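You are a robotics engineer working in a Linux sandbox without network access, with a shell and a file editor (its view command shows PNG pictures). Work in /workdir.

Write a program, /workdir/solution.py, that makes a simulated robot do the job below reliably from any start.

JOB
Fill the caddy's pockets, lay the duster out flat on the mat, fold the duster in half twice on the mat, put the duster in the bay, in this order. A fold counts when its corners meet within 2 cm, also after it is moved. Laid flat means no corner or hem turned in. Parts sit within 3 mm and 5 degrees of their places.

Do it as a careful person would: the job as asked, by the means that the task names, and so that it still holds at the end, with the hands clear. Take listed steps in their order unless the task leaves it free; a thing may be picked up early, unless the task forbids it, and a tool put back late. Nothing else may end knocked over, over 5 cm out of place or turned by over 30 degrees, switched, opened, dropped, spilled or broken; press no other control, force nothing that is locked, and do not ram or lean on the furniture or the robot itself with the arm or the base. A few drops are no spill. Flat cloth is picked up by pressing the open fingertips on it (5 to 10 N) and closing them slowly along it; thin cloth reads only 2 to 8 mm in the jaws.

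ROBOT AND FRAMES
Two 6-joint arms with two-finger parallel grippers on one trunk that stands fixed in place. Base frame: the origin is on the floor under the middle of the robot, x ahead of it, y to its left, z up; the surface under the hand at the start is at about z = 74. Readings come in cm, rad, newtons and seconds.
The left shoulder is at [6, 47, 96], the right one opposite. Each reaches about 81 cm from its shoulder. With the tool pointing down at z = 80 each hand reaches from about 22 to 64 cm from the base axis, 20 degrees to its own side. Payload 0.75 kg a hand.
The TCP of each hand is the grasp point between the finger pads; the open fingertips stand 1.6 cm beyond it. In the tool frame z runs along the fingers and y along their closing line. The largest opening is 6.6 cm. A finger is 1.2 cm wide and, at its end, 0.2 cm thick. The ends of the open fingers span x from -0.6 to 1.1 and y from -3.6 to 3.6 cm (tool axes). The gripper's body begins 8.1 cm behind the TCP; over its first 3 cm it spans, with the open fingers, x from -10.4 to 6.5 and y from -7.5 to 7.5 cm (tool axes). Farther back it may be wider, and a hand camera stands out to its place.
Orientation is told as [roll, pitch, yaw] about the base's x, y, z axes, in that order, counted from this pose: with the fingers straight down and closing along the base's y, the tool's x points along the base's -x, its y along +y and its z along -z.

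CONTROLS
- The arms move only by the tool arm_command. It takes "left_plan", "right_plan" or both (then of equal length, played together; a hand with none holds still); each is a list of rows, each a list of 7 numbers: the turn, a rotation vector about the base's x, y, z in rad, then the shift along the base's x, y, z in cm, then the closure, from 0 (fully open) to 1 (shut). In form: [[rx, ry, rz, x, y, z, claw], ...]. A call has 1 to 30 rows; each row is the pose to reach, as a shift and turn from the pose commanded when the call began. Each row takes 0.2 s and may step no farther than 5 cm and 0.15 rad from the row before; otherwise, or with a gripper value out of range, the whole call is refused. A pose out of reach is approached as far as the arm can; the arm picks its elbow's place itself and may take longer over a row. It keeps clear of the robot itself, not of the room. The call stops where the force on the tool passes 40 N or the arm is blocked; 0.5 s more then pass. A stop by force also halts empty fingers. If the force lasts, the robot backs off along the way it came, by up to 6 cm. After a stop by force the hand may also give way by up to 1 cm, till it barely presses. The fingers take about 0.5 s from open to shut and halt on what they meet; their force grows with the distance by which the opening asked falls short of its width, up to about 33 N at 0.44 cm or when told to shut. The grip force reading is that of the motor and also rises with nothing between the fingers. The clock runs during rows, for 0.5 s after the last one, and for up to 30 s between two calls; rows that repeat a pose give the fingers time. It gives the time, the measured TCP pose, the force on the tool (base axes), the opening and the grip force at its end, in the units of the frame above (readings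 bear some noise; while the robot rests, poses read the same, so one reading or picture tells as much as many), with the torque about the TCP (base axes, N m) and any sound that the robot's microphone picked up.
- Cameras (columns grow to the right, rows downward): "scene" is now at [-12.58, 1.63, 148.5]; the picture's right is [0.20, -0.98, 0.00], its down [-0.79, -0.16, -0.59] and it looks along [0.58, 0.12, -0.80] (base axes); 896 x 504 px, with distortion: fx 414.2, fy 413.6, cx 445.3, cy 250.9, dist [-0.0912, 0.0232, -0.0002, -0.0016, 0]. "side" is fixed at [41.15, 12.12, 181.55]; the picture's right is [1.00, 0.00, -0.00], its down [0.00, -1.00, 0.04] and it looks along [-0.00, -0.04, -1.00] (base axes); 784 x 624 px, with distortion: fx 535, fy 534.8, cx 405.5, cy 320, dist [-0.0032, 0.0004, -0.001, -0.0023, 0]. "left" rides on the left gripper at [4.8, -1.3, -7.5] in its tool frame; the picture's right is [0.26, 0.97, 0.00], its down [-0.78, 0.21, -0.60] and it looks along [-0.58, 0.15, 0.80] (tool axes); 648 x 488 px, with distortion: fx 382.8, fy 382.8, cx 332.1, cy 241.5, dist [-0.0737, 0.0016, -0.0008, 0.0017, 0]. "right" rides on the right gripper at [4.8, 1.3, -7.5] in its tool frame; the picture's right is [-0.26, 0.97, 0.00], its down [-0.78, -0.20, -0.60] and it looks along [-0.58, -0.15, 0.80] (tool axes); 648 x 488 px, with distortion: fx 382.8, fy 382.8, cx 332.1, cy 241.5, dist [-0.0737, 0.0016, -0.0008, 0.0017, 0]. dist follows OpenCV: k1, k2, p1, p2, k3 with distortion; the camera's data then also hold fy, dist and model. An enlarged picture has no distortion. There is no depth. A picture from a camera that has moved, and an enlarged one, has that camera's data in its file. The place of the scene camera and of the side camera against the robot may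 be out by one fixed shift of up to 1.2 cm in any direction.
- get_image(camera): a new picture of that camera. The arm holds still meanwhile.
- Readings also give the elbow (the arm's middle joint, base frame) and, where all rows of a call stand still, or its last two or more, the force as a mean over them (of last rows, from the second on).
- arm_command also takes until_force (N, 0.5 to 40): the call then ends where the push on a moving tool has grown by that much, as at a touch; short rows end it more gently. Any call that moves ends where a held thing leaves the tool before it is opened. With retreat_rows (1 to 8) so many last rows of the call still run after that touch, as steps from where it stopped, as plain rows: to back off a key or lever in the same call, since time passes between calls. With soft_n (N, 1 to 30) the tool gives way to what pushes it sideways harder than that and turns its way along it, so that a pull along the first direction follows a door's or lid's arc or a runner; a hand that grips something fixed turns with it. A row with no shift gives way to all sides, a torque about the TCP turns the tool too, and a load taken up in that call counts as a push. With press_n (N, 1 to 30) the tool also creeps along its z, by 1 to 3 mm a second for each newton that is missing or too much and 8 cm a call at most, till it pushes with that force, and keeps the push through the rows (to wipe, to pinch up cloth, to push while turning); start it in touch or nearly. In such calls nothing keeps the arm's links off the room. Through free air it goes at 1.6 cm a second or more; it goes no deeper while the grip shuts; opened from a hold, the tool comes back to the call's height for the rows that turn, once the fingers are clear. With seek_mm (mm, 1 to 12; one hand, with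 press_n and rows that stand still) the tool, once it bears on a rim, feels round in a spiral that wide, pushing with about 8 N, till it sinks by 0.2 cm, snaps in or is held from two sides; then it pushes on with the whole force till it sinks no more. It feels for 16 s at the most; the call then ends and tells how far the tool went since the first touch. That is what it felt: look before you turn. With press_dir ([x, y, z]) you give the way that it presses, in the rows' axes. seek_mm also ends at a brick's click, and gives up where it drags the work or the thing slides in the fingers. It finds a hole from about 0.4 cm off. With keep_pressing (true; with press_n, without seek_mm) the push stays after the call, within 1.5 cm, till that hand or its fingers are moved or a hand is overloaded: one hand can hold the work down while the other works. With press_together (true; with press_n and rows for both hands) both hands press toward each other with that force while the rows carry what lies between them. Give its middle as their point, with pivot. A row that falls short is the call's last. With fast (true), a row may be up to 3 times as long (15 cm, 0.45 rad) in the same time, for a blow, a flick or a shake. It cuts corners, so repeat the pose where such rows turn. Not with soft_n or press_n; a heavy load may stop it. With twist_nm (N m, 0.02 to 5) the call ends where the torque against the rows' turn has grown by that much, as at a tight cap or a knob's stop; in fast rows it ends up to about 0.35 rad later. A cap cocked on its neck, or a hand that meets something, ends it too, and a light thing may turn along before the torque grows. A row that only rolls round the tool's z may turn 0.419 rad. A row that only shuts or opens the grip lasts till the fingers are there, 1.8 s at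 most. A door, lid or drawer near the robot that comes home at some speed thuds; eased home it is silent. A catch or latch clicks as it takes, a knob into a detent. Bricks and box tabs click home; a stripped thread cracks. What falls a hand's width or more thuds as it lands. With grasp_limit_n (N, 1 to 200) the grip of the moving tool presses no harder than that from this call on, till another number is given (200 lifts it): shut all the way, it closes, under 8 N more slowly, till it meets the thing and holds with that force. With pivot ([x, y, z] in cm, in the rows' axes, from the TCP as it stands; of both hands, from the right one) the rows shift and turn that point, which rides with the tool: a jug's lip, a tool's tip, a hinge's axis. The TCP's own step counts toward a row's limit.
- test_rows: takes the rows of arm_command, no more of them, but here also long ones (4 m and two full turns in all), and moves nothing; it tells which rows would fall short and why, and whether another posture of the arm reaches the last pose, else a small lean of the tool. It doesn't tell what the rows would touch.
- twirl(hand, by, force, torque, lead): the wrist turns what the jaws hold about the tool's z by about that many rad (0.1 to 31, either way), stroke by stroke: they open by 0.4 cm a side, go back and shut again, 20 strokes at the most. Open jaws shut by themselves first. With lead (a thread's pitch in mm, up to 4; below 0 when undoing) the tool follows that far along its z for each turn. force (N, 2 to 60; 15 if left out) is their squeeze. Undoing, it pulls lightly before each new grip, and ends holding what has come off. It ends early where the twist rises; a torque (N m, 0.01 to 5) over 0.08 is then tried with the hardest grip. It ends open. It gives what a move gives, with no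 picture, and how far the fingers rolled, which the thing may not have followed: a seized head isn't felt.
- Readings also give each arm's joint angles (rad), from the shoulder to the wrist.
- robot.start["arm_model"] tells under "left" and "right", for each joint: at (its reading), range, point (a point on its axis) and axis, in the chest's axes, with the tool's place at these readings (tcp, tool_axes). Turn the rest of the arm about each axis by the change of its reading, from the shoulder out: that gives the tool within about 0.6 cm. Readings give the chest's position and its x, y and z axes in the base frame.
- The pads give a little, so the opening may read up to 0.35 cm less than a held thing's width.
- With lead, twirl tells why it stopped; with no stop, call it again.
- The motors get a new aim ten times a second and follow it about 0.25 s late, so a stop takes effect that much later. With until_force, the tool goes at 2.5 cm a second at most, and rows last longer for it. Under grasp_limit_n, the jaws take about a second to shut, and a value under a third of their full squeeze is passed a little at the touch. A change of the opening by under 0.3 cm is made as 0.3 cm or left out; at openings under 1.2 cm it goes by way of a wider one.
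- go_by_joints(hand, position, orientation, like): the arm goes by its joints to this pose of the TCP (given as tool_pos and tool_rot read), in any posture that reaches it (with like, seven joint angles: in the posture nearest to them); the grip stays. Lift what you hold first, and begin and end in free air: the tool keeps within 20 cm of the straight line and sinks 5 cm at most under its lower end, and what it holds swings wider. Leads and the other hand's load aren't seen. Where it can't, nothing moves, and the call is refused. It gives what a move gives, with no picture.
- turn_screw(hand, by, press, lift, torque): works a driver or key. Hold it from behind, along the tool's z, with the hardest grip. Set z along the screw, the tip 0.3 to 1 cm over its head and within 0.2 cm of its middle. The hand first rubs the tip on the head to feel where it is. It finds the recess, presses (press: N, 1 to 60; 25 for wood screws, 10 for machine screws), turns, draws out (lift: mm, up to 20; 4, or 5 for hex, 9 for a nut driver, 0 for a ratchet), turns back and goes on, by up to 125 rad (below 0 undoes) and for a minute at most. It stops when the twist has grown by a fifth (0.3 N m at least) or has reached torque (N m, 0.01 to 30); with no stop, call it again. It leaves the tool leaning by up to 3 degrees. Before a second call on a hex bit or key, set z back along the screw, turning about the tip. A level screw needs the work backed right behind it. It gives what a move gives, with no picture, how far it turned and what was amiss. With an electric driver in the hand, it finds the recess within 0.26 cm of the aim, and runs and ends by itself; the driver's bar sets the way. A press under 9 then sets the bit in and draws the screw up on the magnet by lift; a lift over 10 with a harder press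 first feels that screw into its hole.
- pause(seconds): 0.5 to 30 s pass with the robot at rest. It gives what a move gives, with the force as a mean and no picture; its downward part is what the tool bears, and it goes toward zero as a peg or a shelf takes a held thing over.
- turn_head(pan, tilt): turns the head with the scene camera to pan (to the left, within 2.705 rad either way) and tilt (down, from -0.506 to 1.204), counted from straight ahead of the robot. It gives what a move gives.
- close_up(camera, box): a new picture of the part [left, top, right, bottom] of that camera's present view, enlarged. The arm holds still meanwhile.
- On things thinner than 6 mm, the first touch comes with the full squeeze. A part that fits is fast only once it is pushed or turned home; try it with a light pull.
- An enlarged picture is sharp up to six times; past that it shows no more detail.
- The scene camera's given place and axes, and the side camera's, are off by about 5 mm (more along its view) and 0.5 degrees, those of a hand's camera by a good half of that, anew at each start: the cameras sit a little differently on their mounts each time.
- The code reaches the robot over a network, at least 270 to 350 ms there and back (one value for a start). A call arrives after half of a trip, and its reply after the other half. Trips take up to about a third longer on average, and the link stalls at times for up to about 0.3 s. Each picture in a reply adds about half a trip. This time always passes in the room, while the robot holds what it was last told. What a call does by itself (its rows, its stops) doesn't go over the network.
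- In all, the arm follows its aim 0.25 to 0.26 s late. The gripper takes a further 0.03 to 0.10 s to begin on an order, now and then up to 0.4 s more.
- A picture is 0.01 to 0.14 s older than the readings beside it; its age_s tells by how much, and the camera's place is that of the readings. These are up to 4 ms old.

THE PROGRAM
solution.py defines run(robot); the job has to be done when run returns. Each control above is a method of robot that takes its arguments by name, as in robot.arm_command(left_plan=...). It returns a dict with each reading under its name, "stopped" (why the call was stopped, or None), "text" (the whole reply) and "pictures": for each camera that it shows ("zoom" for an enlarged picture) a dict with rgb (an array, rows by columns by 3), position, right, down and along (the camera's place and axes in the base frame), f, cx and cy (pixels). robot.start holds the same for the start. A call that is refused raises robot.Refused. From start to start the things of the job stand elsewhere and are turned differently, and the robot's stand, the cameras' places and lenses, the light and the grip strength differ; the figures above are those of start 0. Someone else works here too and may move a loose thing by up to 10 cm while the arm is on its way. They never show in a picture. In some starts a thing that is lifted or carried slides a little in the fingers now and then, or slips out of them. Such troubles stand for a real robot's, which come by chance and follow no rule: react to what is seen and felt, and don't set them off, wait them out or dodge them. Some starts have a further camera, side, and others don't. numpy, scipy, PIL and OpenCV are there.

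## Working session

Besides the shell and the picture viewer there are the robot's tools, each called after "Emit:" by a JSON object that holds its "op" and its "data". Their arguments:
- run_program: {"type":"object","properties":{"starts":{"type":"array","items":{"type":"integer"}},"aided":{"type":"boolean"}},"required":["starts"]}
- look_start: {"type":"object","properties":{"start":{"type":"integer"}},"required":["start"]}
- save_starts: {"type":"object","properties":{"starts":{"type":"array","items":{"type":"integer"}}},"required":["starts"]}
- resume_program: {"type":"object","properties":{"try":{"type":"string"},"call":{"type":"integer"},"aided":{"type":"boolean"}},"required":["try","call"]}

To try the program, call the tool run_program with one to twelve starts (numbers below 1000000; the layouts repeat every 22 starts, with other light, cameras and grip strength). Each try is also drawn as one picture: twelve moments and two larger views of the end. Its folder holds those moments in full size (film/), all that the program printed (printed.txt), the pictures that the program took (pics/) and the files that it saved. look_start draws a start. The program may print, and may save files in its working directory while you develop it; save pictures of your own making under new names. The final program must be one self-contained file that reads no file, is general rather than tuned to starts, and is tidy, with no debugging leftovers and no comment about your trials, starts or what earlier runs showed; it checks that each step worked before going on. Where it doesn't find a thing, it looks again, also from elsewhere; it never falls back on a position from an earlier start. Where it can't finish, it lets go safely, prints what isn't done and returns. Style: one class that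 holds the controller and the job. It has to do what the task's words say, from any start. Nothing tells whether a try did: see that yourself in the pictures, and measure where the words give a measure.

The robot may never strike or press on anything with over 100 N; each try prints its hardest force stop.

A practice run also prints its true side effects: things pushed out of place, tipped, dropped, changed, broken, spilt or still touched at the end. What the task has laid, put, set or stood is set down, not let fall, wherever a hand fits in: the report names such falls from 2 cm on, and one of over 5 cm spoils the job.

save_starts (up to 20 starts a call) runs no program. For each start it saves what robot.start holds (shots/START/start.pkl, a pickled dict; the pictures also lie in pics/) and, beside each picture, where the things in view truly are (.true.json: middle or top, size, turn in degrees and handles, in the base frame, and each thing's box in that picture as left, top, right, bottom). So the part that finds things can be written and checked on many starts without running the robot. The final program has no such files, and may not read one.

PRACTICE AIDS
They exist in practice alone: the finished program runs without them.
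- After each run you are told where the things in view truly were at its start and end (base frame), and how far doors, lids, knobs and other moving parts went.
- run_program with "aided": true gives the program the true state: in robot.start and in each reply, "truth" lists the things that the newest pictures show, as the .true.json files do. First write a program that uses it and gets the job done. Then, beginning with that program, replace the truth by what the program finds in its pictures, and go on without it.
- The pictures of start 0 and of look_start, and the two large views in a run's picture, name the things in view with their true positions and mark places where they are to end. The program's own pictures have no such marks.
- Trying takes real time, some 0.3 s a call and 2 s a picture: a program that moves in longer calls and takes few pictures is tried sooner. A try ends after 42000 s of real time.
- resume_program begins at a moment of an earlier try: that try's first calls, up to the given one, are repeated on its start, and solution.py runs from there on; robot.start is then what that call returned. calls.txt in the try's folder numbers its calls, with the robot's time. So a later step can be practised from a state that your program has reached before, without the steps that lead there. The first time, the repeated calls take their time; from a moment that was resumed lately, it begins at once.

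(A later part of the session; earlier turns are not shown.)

View /workdir/v/s.png

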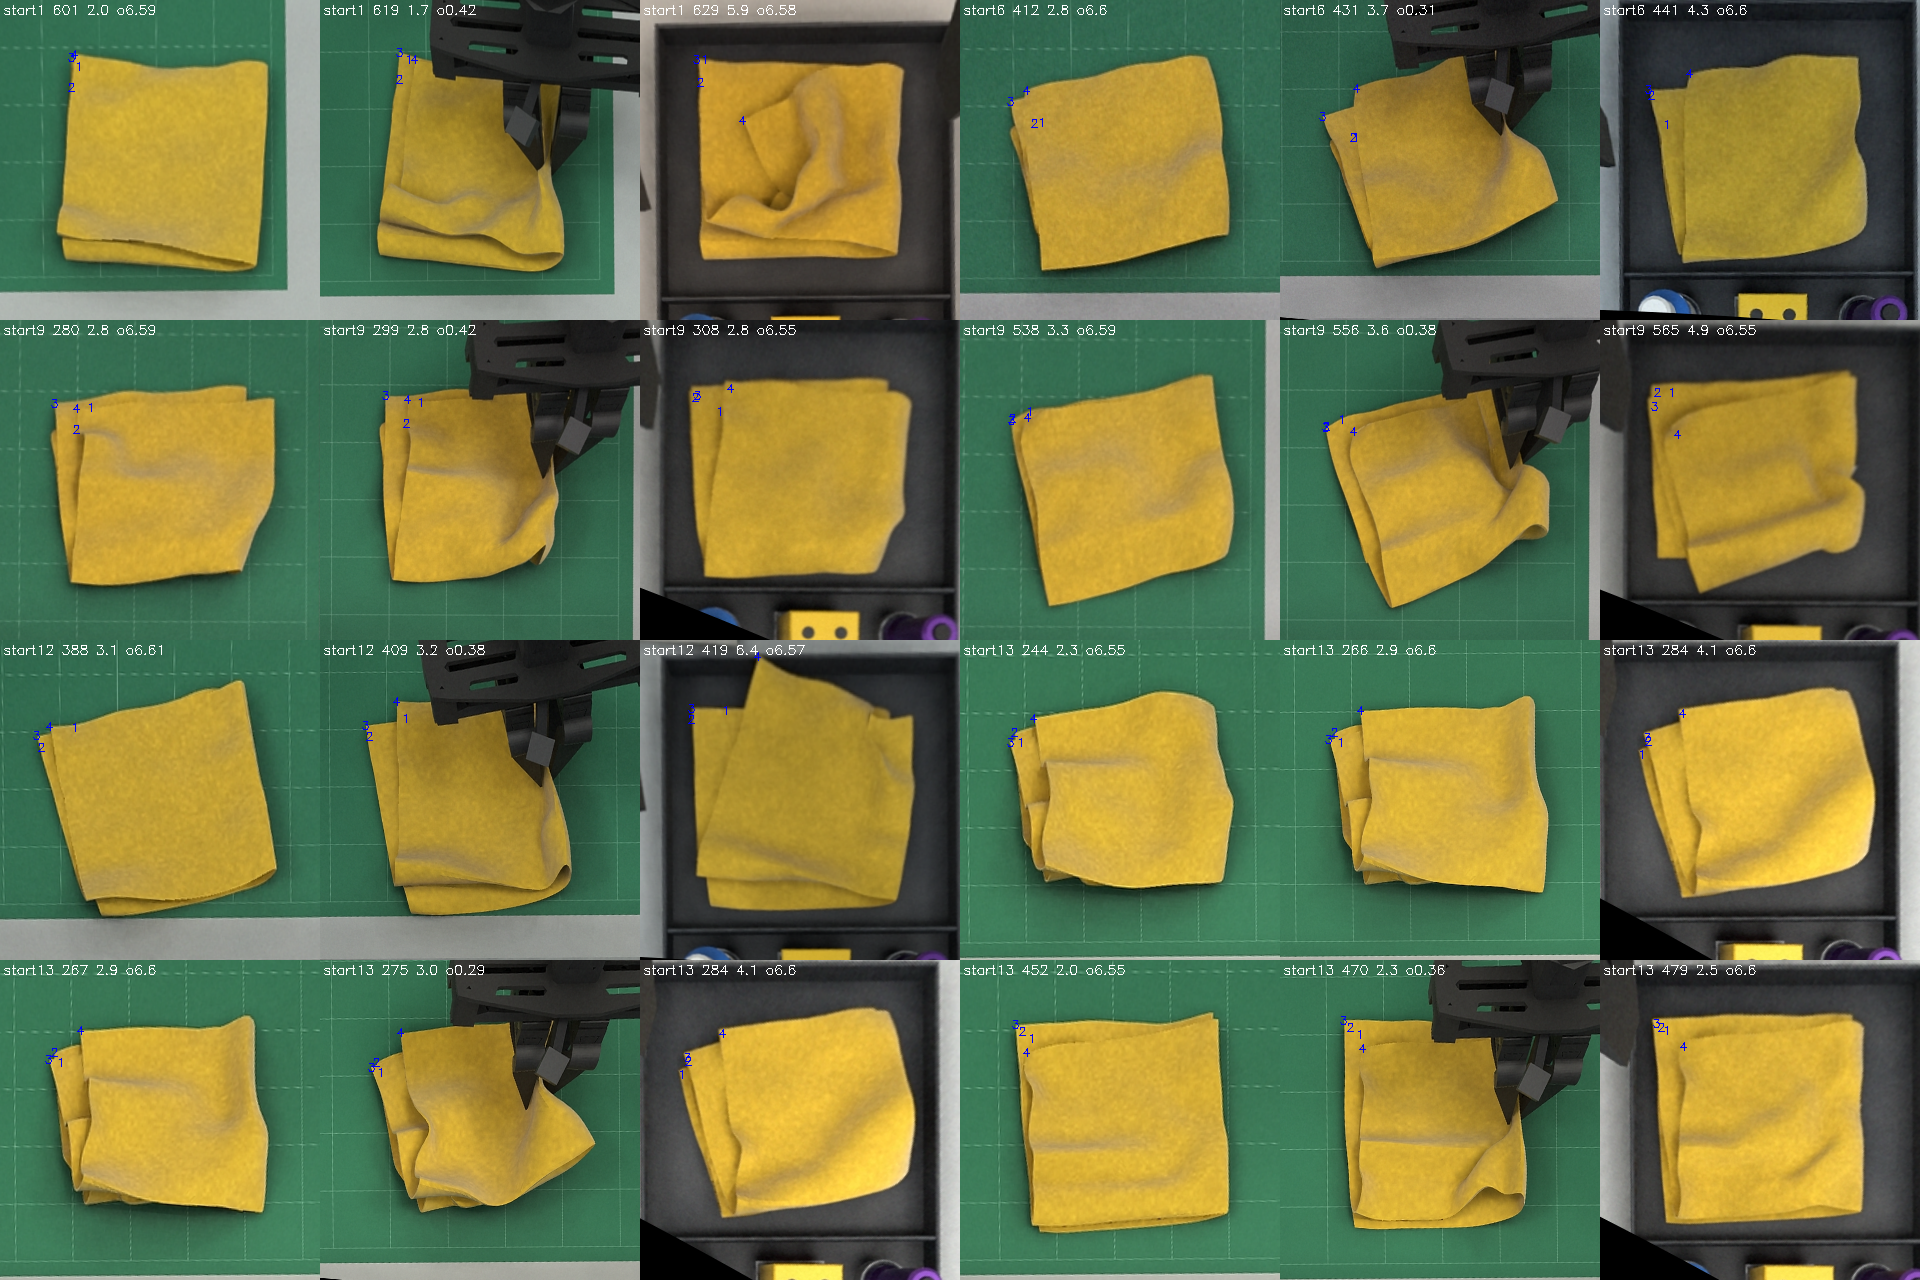

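```bash
cd /workdir; wc -l src/*.py; cat src/f_duster.py
```

```text
   398 src/a_geom.py
   210 src/b_cloth.py
   324 src/c_parts.py
   215 src/d_ctrl.py
   319 src/e_caddy.py
   627 src/f_duster.py
  2093 total

    # ------------------------------------------------------------ handling cloth

    def tip(self, hand):
        place, axes = self.pose(hand)
        return place + tip_offset(axes)

    def is_clear(self, place, axes, gap):
        """Whether the gripper keeps off the table, the robot's deck and the back of the bench."""
        points = body(place, axes, gap)
        x, height = points[:, 0], points[:, 2] - TABLE
        base = min(norm(points[:, :2] - arm.shoulder[:2]).min() for arm in self.arms.values())
        return not (np.any(height[16:] < 0.7) or np.any((x < 18.3) & (height < 9.5)) or base < 11.8
                    or np.any((x > self.mat.centre[0] + 22 + 0.3 * height) & (height < 28)))

    def stance(self, hand, spot, yaw, lean=0.0, gap=4.5, roll=0.0):
        """A pose with the fingertips at the spot, leaning as near to the given angle as can be."""
        blocks = [block for block in self.blocks() if block[2] > FLOOR]
        for tried in sorted(np.arange(-0.5, 0.78, 0.06), key=lambda angle: abs(angle - lean)):
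            pose = tip_pose(spot, tool_axes(yaw, tried, roll))
            if reaches(self.arms[hand], *pose) and self.is_clear(*pose, gap) and clearance(body(*pose, gap), blocks) > 0.8:
                return pose
        return None

    def reaching(self, hand, spot, height, axes, ahead=(1.0, 0.0)):
        """A pose with the fingertips at the spot. As far as need be, they tip ahead or away from the shoulder."""
        spot = at_height(spot, height)
        out = unit((spot - self.arms[hand].shoulder)[:2])
        twist = wrap(heading(out) - heading(-across(axes[:2, 1])))
        for short, (tip, tilt, share) in product(np.arange(0, 30, 1.5), WAYS_TO_REACH):
            tipped = turn(level(-tilt * across(out))) @ turn(level(-tip * across(ahead))) @ about_z(share * twist) @ axes
            pose = tip_pose(spot - level(short * out), tipped)
            if reaches(self.arms[hand], *pose) and self.is_clear(*pose, 0.0):
                return pose
        return self.goal(hand)

    def tipped(self, hand, spot, height, axes, tipping):
        """A waypoint with as much of this further turn of the tool as the arm allows."""
        for part in np.linspace(1, 0, 21):
            pose = tip_pose(at_height(spot, height), turn(part * np.array(tipping)) @ axes)
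            if reaches(self.arms[hand], *pose) and self.is_clear(*pose, 0.0):
                return spot, height, pose[1]
        return spot, height, turn(tipping) @ axes

    def carry(self, paths, speed=14.0, **options):
        """Lead the fingertips through waypoints (spot, height, axes)."""
        return self.travel({hand: [self.reaching(hand, *point) for point in path] for hand, path in paths.items()},
                           speed=speed, **options)

    def lay_down(self, paths, speed=14.0):
        """Carry the fingertips down through waypoints, making up on the way for how high they really are."""
        for points in zip(*paths.values()):
            poses = {hand: self.reaching(hand, *point) for hand, point in zip(paths, points)}
            self.travel({hand: [(place + (self.goal(hand)[0] - self.pose(hand)[0]) * UP, axes)]
                         for hand, (place, axes) in poses.items()}, speed=speed)

    def correct(self, poses, deeper=0.0):
        """Add what the tools lack of these poses to their command."""
        paths = {}
        for hand, (place, axes) in poses.items():
            now, goal = self.pose(hand), self.goal(hand)
            paths[hand] = [(goal[0] + place - now[0] - deeper * UP, axes @ now[1].T @ goal[1])]
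        self.travel(paths, speed=6, rest=1)

    def come_down(self, poses, gap, clear=8.0):
        """Bring open fingers over these poses, and gently down into them."""
        paths = {}
        for hand, (place, axes) in poses.items():
            start = self.goal(hand)[0]
            paths[hand] = [(np.r_[start[:2], max(start[2], place[2] + clear)],), (place + clear * UP, axes, gap),
                           (place + 1.5 * UP,)]
        self.travel(paths, rest=1)
        self.correct(poses, -0.6)
        self.correct(poses)

    def gather(self, slides, stride=0.65, lead=0, **options):
        """Shut the fingers slowly along the cloth, while each hand slides as given, so many rows ahead of them."""
        paths = {}
        for hand, slide in slides.items():
            place, gap = self.goal(hand)[0], self.gap[hand]
            steps = [gap] * (4 if options else 1) + list(np.arange(gap - stride, 1.58, -stride)) + [1.3, 0.55, 0.0]
            paths[hand] = [(place + slide * (1 - later / gap), None, step)
                           for step, later in zip(steps, steps[lead:] + [0.0] * lead)]
        if not self.travel(paths, **options):
            self.travel({hand: [(None, None, 0.0)] for hand in slides}, rest=2)

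    def holds_cloth(self, hand):
        return self.opening(hand) > 0.08

    def take_up(self, hands):
        """Raise a pinch a little, and grip anew where the fingers have jammed short of full force."""
        low = {hand: self.pose(hand)[0] for hand in hands}
        self.travel({hand: [(self.goal(hand)[0] + 2.8 * UP,)] for hand in hands}, speed=8, rest=1)
        for hand in hands:
            self.aim[hand][0][2] = self.reading(hand)[0][2] + 0.7
        for _ in range(3):
            weak = [hand for hand in hands if self.holds_cloth(hand) and self.state[hand + "_grasp_force"] < 12]
            if not weak:
                break
            self.travel({hand: [(low[hand] + 0.3 * UP,), (), (None, None, 1.3), (None, None, 0.0), self.goal(hand)]
                         for hand in weak}, rest=1)

    def pinch(self, poses, gap=4.5, inward=None):
        """Press the open fingertips on the cloth and pinch it up. True if every hand has it.

        Of two hands, each keeps its inner finger still, so that they don't pull against one another.
        A hand that comes up empty tries again, harder, and a little nearer to the inward point.
        """
        middle, empty = np.mean([place for place, _ in poses.values()], 0), dict(poses)
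        for force in (4, 7, 9):
            self.come_down(empty, gap)
            self.gather({hand: level(axes[:, 1]) * (axes[:, 1] @ unit(level(middle - place))) * (gap / 2 - 0.1)
                         for hand, (place, axes) in empty.items()}, **pressing(force))
            self.take_up(empty)
            empty = {hand: (place if inward is None else place + level(unit(inward - place[:2])), axes)
                     for hand, (place, axes) in empty.items() if not self.holds_cloth(hand)}
            if not empty:
                break
        failed = [place[:2] for hand, (place, _) in poses.items() if not self.holds_cloth(hand)]
        self.missed = self.missed[-4:] + failed if failed else []
        return not failed

    def straddle(self, poses, gap=5.0, clear=6.0):
        """Shut the fingers on what stands up between them, without pressing on the cloth below."""
        self.come_down(poses, gap, clear)
        self.gather({hand: 0.0 for hand in poses})
        self.take_up(poses)

    def lift_off(self, *hands):
        """Take hands that have been pressing straight up from where they have got to."""
        for hand in hands:
            self.aim[hand] = self.reading(hand)
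        self.park(*hands)

    def draw_along(self, hand, spot, shift, floor=0.0):
        """Press the shut fingers on the cloth and draw it along as it lies. False if that is out of reach."""
        shoulder = self.arms[hand].shoulder[:2]
        farthest = max((spot, spot + shift), key=lambda point: norm(point - shoulder))
        pose = self.stance(hand, at_height(farthest, floor + 0.4), heading(farthest - shoulder), gap=0.0)
        if pose is None:
            return False
        self.come_down({hand: (pose[0] + level(spot - farthest), pose[1])}, 0.0, 5.0)
        self.travel({hand: [()] * 6 + [(self.goal(hand)[0] + level(shift + 0.4 * unit(shift)),)]},
                    speed=7, rest=1, **pressing(3))
        self.lift_off(hand)
        return True

    def draw_right(self, shape, y):
        """Draw folded cloth to the right as it lies, till its middle is no farther left than this. Its new shape."""
        for _ in range(3):
            if shape is None or shape.centre[1] < y + 1.5:
                break
            spot = shape.corners[2:].mean(0) + 5 * across(toward(shape.yaw))
            any(self.draw_along(hand, spot, np.array([0, y - shape.centre[1]])) for hand in (RIGHT, LEFT))
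            shape = self.see_shape()
        return shape

    def smooth_out(self, sweeps, further=0.0):
        """Set pinches down and open the fingers along the cloth, so that it lies flat again."""
        self.correct({hand: (self.pose(hand)[0] + (TABLE + 0.15 - self.tip(hand)[2]) * UP, self.pose(hand)[1])
                      for hand in sweeps}, 0.3)
        self.travel({hand: [(self.goal(hand)[0] + level(sweep), None, 4.5)] for hand, sweep in sweeps.items()}, rows=4, rest=1)
        if further:
            self.travel({hand: [(self.goal(hand)[0] + [0, further * SIDE[hand], 0],)] for hand in sweeps}, speed=6, rest=1)
        self.park(*sweeps)

    def put_back(self, *hands):
        self.smooth_out({hand: np.zeros(2) for hand in hands})

    def let_go(self, hands, sweep):
        """Open the fingers and draw them out of a crease, tipping it over."""
        paths = {}
        for hand in hands:
            place = self.goal(hand)[0]
            paths[hand] = [(None, None, 2.0), (place + 1.3 * UP,), (place + np.r_[sweep, 1.8], None, 3.0),
                           (place + np.r_[1.2 * sweep, 7],)]
        self.travel(paths, speed=8)
        self.park(*hands)

    # ------------------------------------------------------------ opening the duster

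    def see_duster(self):
        """The duster's outline and shape from an enlarged picture, looking round for it if need be."""
        bench, region = square(self.mat.centre, [25, 62]), square(self.work_centre(False), [25, 30])
        for _ in range(3):
            duster = find_duster(self.scene(at_height(region, 0.0)), bench)
            if duster and duster.whole:
                break
            duster = find_duster(self.scene(), bench)
            if duster:
                region = square(duster.centre, 27)
            else:
                self.park(*SIDE)
        for hand, aside in product(SIDE, (10, 30)):
            if duster is None:
                view = self.look_down(hand, self.work_centre(False) + [0, aside * SIDE[hand]])
                duster = view and find_duster(view, bench)
        return duster

    def work_centre(self, on_mat=True):
        """The place for the open duster that both arms reach best: wholly on the mat, or anywhere near it."""
        room = np.full(2, MAT_HALF - CLOTH / 2 - 1.5) if on_mat else np.array([5.5, 14.0])
        return np.clip([43.5, 0.0], self.mat.centre - room, self.mat.centre + room)

    def pinch_near(self, hand, duster, tip, yaw, lean=0.0, within=1.5, room=0.95):
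        """The best pinch at a tip of the outline, with both fingertips this far on the cloth, and its cost."""
        offsets = np.mgrid[-7:7.1:0.35, -7:7.1:0.35].reshape(2, -1).T
        middles = tip.spot + offsets[depth_in(duster.outline, tip.spot + offsets) > room + 0.3]
        for spot in self.missed:
            middles = middles[norm(middles - spot) > 3]
        parallax = np.clip(4 * tip.rough - 0.6, 0, 1.5) * unit(tip.spot - duster.view.place[:2])
        options = []
        for change in np.linspace(-within, within, 13):
            ends = square([0, 0], [0.6, 2.1], yaw + change)
            depth = depth_in(duster.outline, middles + np.vstack([ends, ends + parallax])[:, None]).min(0)
            costs = norm(middles - tip.spot) + 6 * np.maximum(room - depth, 0)
            if len(costs):
                options.append((costs.min() + 3 * abs(change) / (1 + within), middles[costs.argmin()], yaw + change))
        for cost, middle, facing in sorted(options, key=lambda option: option[0]):
            pose = self.stance(hand, at_height(middle, 0.3), facing, lean)
            if pose:
                return Bag(pose=pose, cost=cost)
        return None

    def pinch_pair(self, duster, tips, **options):
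        """Pinches for both hands at two tips, or None. They close along their line if there is room for it."""
        line = np.pi / 2 + wrap(heading(tips[LEFT].spot - tips[RIGHT].spot) - np.pi / 2)
        if abs(line - np.pi / 2) > 1.9:
            return None
        for facing, lean in ((False, 0.0), (True, 0.3), (True, 0.7)):
            grips = {hand: self.pinch_near(hand, duster, tips[hand], line - np.pi * ((hand == LEFT) if facing else 0.5),
                                           lean, **options) for hand in SIDE}
            if all(grips.values()):
                left, right = (grip.pose for grip in grips.values())
                if cdist(body(*left, 4.5), body(*right, 4.5)).min() > 3 and (facing or norm(left[0] - right[0]) > 21):
                    return Bag(poses={LEFT: left, RIGHT: right}, facing=facing, costs=[grip.cost for grip in grips.values()])
        return None

    def hem_pinches(self, duster, shape):
        """Pinches on the near hem of a duster that is mostly open, just in from its corners, or None."""
        if duster.area < 0.76 * CLOTH ** 2 or shape.skew > 0.35 or shape.sides[1] < CLOTH - 3:
            return None
        tips = {}
        for hand, corner in ((LEFT, 1), (RIGHT, 2)):
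            along = unit(shape.corners[3 - corner] - shape.corners[corner])
            axes = np.array([along, SIDE[hand] * across(along)])
            near = duster.outline[norm(duster.outline - shape.corners[corner]) < shape.blunt[corner] + 3]
            tips[hand] = Bag(spot=((near @ axes.T).min(0) + [3.3, 1.1]) @ axes, rough=0.0)
        return self.pinch_pair(duster, tips, within=0.4, room=0.3)

    def best_pair(self, duster, tips, whim):
        """The best two-handed pass that the arms can make, or None. With some whim it isn't always the same."""
        pairs = [(pair_merit(duster, a, b) + whim * self.dice.random(), a, b)
                 for a, b in permutations(tips, 2) if norm(a.spot - b.spot) > 14]
        best = None
        for merit, a, b in sorted(pairs, key=lambda pair: -pair[0])[:24]:
            hold = self.pinch_pair(duster, {LEFT: a, RIGHT: b}) if best is None or merit > best.merit else None
            if hold:
                hold.merit = merit - 0.02 * sum(max(cost - 3.5, 0) for cost in hold.costs)
                hold.way = np.sign((duster.centre - a.spot) @ across(a.spot - b.spot))
                if best is None or hold.merit > best.merit:
                    best = hold
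        return best

    def best_single(self, duster, tips):
        """The tip that is most likely a corner, as a hand and its pinch."""
< truncated lines 275-344 >
... bend it the other way, so that it stays flat."""
        inward, options = bisector(shape, corner), []
        spot = shape.corners[corner] + 1.9 * inward
        for hand, side in product(SIDE, (1, -1)):
            yaw, shoulder = heading(side * across(inward)), self.arms[hand].shoulder[:2]
            pose, twist = self.stance(hand, at_height(spot, 0.45), yaw, gap=5.0), abs(wrap(yaw - heading(spot - shoulder)))
            if pose and twist < 2.2:
                options.append((twist + 3 * abs(pose[1][2, 0]) + 0.05 * norm(spot + 12 * inward - shoulder), hand, pose))
        if not options:
            return False
        _, hand, pose = min(options, key=itemgetter(0))
        self.straddle({hand: pose})
        if not self.holds_cloth(hand):
            self.park(hand)
            return True
        for stroke in (((2, 6), (8, 6), (12, 2), (13, 0.7)), ((9, 5), (3, 4.5), (-0.5, 2), (-0.5, 0.8))):
            points = [(spot + reach * inward, height, pose[1]) for reach, height in stroke]
            self.carry({hand: points[:-1]}, speed=12)
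            self.lay_down({hand: points[-1:]}, 6)
        self.let_go([hand], -1.5 * inward)
        return True

    def tug(self, shape):
        """Draw out a pleat that shortens one side of an otherwise open duster. False if there is none."""
        side = int(shape.sides.argmin())
        lack, ends = CLOTH - shape.sides[side], [side, (side + 1) % 4]
        if not 0.8 < lack < 5.5 or np.sort(shape.sides)[1] < CLOTH - 1.3 or shape.blunt.max() > 1.5:
            return False
        short, other = sorted(ends, key=lambda corner: norm(shape.corners[corner] - shape.corners[corner - 2]))
        spot = shape.corners[short] + 2.8 * bisector(shape, short)
        shift = (lack + 0.3) * unit(shape.corners[short] - shape.corners[other])
        return self.draw_along(LEFT if spot[1] > 0 else RIGHT, spot, shift)

    def open_further(self, duster, passes):
        """One pass toward a flat duster, chosen by how it lies and by the passes before it. Its kind.

        A corner or hem that is tucked under stays so until the duster has been turned over.
        """
        shape, kinds = duster.shape, [kind for kind, _ in passes]
        corner = standing_corner(duster, shape)
        if corner is not None and "bend" not in kinds[-1:] and self.bend_back(shape, corner):
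            return "bend"
        if "tug" not in kinds[-2:] and self.tug(shape):
            return "tug"
        circling = len(kinds) >= 9 and "rough" not in kinds[-9:]
        hold = None if circling or self.laid is None else self.hem_pinches(duster, shape)
        if hold:
            trailing = cdist(shape.corners, np.linspace(*self.laid, 20)).min(1) > 15
            spreads = [kind for kind in kinds if kind not in ("bend", "tug")]
            tucked = np.any(shape.blunt[trailing] > 1.15) and spreads[-1:] != ["turn"]
            turning = tucked or spreads[-2:] == ["hem", "hem"]
            self.spread(duster, hold, 1 if turning else -1, not turning)
            return "turn" if turning else "hem"
        areas = [area for _, area in passes[-3:]]
        stuck = len(areas) == 3 and duster.area < min(areas[0] + 20, 0.7 * CLOTH ** 2) and "trail" not in kinds[-3:]
        tips = outline_tips(duster, self.laid)
        hold = None if stuck or self.laid is None else self.best_pair(duster, tips, 0.1 * min(kinds[-3:].count("rough"), 2))
        if hold:
            self.spread(duster, hold, hold.way, False)
            return "rough"
        single = self.best_single(duster, tips)
        if single:
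            self.trail(duster, *single)
        return "trail"

    def draw_onto_mat(self, shape):
        """Draw the flat duster to its place by a spot near its leading hem, chosen so that it ends square."""
        rim = square([0, 0], CLOTH / 2 - 2.3)
        options = []
        for home in np.linspace(rim, np.roll(rim, -1, 0), 6, endpoint=False).reshape(-1, 2):
            arm = about_z(shape.yaw)[:2, :2] @ home
            shift = self.work_centre() + home - shape.centre - arm
            yaw = shape.yaw + across(arm) @ shift / (arm @ arm + 125 + norm(shift) * norm(arm) / 2)
            options.append((10 * abs(yaw) - 3 * unit(arm) @ unit(shift), shape.centre + arm, shift))
        return any(self.draw_along(LEFT if spot[1] + shift[1] / 2 > 0 else RIGHT, spot, shift)
                   for _, spot, shift in sorted(options, key=itemgetter(0))[:6])

    def lay_flat(self):
        """Open the duster pass by pass till it lies flat on the mat. The pinches for its first fold, or None."""
        passes, draws = [], 0
        while self.time_spent() < 1:
            duster = self.see_duster()
            if duster is None:
                return None
            if is_flat(duster.shape):
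                poses = self.first_fold_pinches(duster.shape)
                if poses:
                    return poses
                draws += 1
                if draws % 4 and self.draw_onto_mat(duster.shape):
                    continue
            passes.append((self.open_further(duster, passes), duster.area))
        return None

    def time_spent(self):
        return (time.monotonic() - self.began) / TIME_LIMIT

    # ------------------------------------------------------------ folding

    def is_on_mat(self, shape, over=0.5):
        return bool(np.abs((shape.corners - self.mat.centre) @ about_z(self.mat.yaw)[:2, :2]).max() < MAT_HALF + over)

    def first_fold_pinches(self, shape):
        """Pinches at both ends of the flat duster's middle line, or None if it doesn't lie right."""
        if not self.is_on_mat(shape) or abs(shape.yaw) > 0.35:
            return None
        ends, yaws = middle_line(shape)
        poses = {hand: self.stance(hand, at_height(ends[hand] + 2.2 * toward(yaws[hand]), 0.3), yaws[hand], 0.3)
                 for hand in SIDE}
        return poses if all(poses.values()) else None

    def fold_lengthwise(self, poses):
        """Hang the duster from its middle line and lay it down with the crease toward the robot."""
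        if not self.pinch(poses):
            self.put_back(*SIDE)
            return
        hold, end = Bag(facing=True), np.array([max(self.mat.centre[0] - 14, 34.0), self.work_centre()[1]])
        self.hang_between(hold, end + [21, 0], 19.0, speed=10, rest=3)
        paths = self.apart(hold, [(end + [before, 0], height) for before, height, _ in FIRST_LAY])
        paths = {hand: [self.tipped(hand, *point, [0, -tilt, 0]) for point, (*_, tilt) in zip(path, FIRST_LAY)]
                 for hand, path in paths.items()}
        self.carry({hand: path[:1] for hand, path in paths.items()}, speed=10, rest=3)
        self.lay_down({hand: path[1:] for hand, path in paths.items()}, 10)
        self.let_go(SIDE, np.array([-3.5, 0]))
        self.laid = [end + [0, side * hold.width / 2] for side in (1, -1)]

    def grip_across(self, hand, strip):
        """Take the strip by its middle. True if the hand has both its layers, and no more.

        A pinch takes only the upper layer, except at the crease. So a ridge is raised there first;
        it runs across both layers, and the fingers then close on it at the strip's middle.
        """
        middle, crease = strip.corners.mean(0), strip.corners[1:3].mean(0) + 1.2 * toward(strip.yaw)
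        crease = self.stance(hand, at_height(crease + [0, LOWER_EXTRA], 0.3), strip.yaw, gap=WIDE_GAP)
        ridge = self.stance(hand, at_height(middle + [0, LOWER_EXTRA], 0.45), strip.yaw)
        if not (crease and ridge and self.pinch({hand: crease}, WIDE_GAP, middle)):
            self.park(hand)
            return False
        low = crease[0]
        self.travel({hand: [(low + 4 * UP,), (low + 0.5 * UP,), (None, None, 2.0), (low + 6 * UP,)]}, speed=7)
        self.straddle({hand: ridge}, 4.5, 5.0)
        if not FOUR_PLIES <= self.opening(hand) < 2 * FOUR_PLIES:
            self.put_back(hand)
            return False
        return True

    def fold_across(self, hand):
        """Hang the strip from its middle and lay it down with the new crease toward the caddy."""
        end = np.maximum(self.mat.centre + [-9.5, 1.0 if hand == LEFT else -12.0], [38, 6 if hand == LEFT else -18])
        path = [(*self.tipped(hand, end + [0, before], height, tool_axes(0.0), [roll, 0, 0]), (0, -SIDE[hand]))
                for before, height, roll in SECOND_LAY]
        self.carry({hand: [(self.tip(hand), 11.0, self.goal(hand)[1]), path[0]]}, speed=10, rest=3)
        self.lay_down({hand: path[1:]}, 10)
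        self.let_go([hand], np.array([0, -3.5]))
        self.laid = [end + [side * CLOTH / 4, 0] for side in (1, -1)]

    def see_shape(self):
        duster = self.see_duster()
        return duster and duster.shape

    def fold_strip(self, strip):
        """Fold the strip in half with the nearer hand. False if it couldn't be gripped."""
        for _ in range(2):
            if not (strip and has_shape(strip, CLOTH / 2, CLOTH - 2.5, 4.0)):
                break
            hand = LEFT if strip.centre[1] > 1.5 else RIGHT
            if self.grip_across(hand, strip):
                self.fold_across(hand)
                return True
            strip = self.see_shape()
        return False

    def is_neat(self, packet):
        """Whether the packet's corners meet. As time runs short, a worse packet is better than none."""
        return corner_gap(packet) < CORNER_GAP + 8 * max(self.time_spent() - 0.7, 0)

    def shake_out(self):
        """Begin to open a packet that isn't neat, by the corner of its top layer."""
        duster = self.see_duster()
        single = duster and self.best_single(duster, [Bag(spot=duster.shape.corners[0], rough=0.0, odds=1.0)])
        if single:
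            self.trail(duster, *single)

    def fold_twice(self):
        """Lay the duster flat and fold it, beginning anew where a fold goes wrong. The packet's shape, or None."""
        for poses in iter(self.lay_flat, None):
            self.fold_lengthwise(poses)
            strip = self.see_shape()
            if strip and is_strip(strip) and self.is_on_mat(strip) and self.fold_strip(strip):
                packet = self.see_shape()
                if packet and self.is_on_mat(packet, 1.5):
                    packet = self.draw_right(packet, 4.5)
                    if self.is_neat(packet):
                        return packet
                self.shake_out()
        return None

    # ------------------------------------------------------------ stowing

    def bay_centre(self):
        return placed(self.caddy, [BAY_MIDDLE, 0, 0])[:2]

    def scoop(self, packet, gap):
        """Grip the packet at its last crease: one finger pins it while the other slides in. True with all layers."""
        inward = across(toward(packet.yaw))
        spot = at_height(packet.corners[2:].mean(0) + (gap / 2 - 1.3) * inward, 0.4)
        pose = self.stance(RIGHT, spot, packet.yaw, gap=gap, roll=0.05)
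        if pose is None:
            return False
        self.come_down({RIGHT: pose}, gap, 5.0)
        self.gather({RIGHT: level(gap / 2 * inward)}, 0.5, 1, **pressing(3))
        self.take_up([RIGHT])
        if self.opening(RIGHT) < FOUR_PLIES:
            self.lay_down({RIGHT: [(self.tip(RIGHT), 1.2, pose[1])]}, 6)
            self.let_go([RIGHT], -2.0 * inward)
            return False
        return True

    def lay_in_bay(self, packet):
        """Lead the packet low over the bench, so that its layers keep together, and into the bay."""
        yaw, start = heading(self.caddy[1][:, 0]), self.tip(RIGHT)[:2]
        end, back = self.bay_centre() + about_z(yaw)[:2, :2] @ [0.6, -4.6], across(toward(yaw))
        self.carry({RIGHT: [(start + [0.2 * (end[0] - start[0]), -3], 4.0, tool_axes(packet.yaw, 0.0, 0.3), back),
                            ([end[0], max(start[1] - 14, end[1] + 25)], 6.0, tool_axes(yaw, 0.0, 0.6), back)]}, speed=10)
        self.lay_down({RIGHT: [(end + before * back, height, tool_axes(yaw, 0.0, 0.6), back)
                               for before, height in ((20, 7.0), (8, 7.0), (2.5, 4.6), (0, 1.7))]}, 9)
        self.let_go([RIGHT], -2.4 * back)

    def see_in_bay(self):
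        """The shape of the duster in the bay as the hand's camera shows it, or None."""
        bay, yaw = self.bay_centre(), heading(self.caddy[1][:, 0])
        view = self.look_down(RIGHT, bay)
        duster = view and find_duster(view, square(bay + toward(yaw), BAY_HALF + 2, yaw), FLOOR + 0.4)
        return duster and duster.shape

    def settle_in_bay(self):
        """The packet's shape if it lies within the bay, else None. One that touches a wall is drawn off it first."""
        for over in (-0.2, 0.2, 0.5):
            packet = self.see_in_bay()
            if corner_gap(packet) == np.inf:
                break
            if (np.abs((packet.outline - self.bay_centre()) @ self.caddy[1][:2, :2]) - BAY_HALF).max() < over:
                return packet
            self.draw_along(RIGHT, packet.centre, self.bay_centre() - packet.centre, FLOOR)
        return None

    def stow(self, packet):
        """Put the packet in the bay. Its shape there, or None."""
        for gap in (5.0, 5.6, 6.2, 5.6):
            if corner_gap(packet) > 2 * CORNER_GAP and not self.is_neat(packet):
                break
            if self.locate_caddy() and self.scoop(packet, gap):
                self.lay_in_bay(packet)
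                return self.settle_in_bay()
            packet = self.see_shape()
        return None

    # ------------------------------------------------------------ the whole job

    def prepare(self):
        """Level the scene camera and calibrate both arms on the mat."""
        self.park(LEFT, RIGHT)
        if not self.find_table():
            return False
        for hand in (RIGHT, LEFT):
            calibrated = self.calibrate(hand)
            self.park(hand)
            if not calibrated:
                return False
        return True

    def work(self):
        """Do the steps in their order. What is left undone, or None."""
        if not self.prepare():
            return "all of the job, as the mat wasn't seen well enough"
        if not self.fill_caddy():
            missing = ", ".join(part.name for part in PARTS if self.caddy is None or not self.is_seated(part))
            return f"filling the pockets ({missing}), and all the steps with the duster"
        for packet in iter(self.fold_twice, None):
            packet = self.stow(packet)
            if self.is_neat(packet):
                gap = corner_gap(packet)
                return f"a neat fold, as the corners seem to lie {gap:.1f} cm apart" if gap > CORNER_GAP else None
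            self.shake_out()
        return "laying the duster flat, folding it twice and putting it in the bay"


def run(robot):
    job = CaddyJob(robot)
    undone_steps = job.work()
    job.park(LEFT, RIGHT)
    print(f"Not done: {undone_steps}." if undone_steps else "The job is done.")
```

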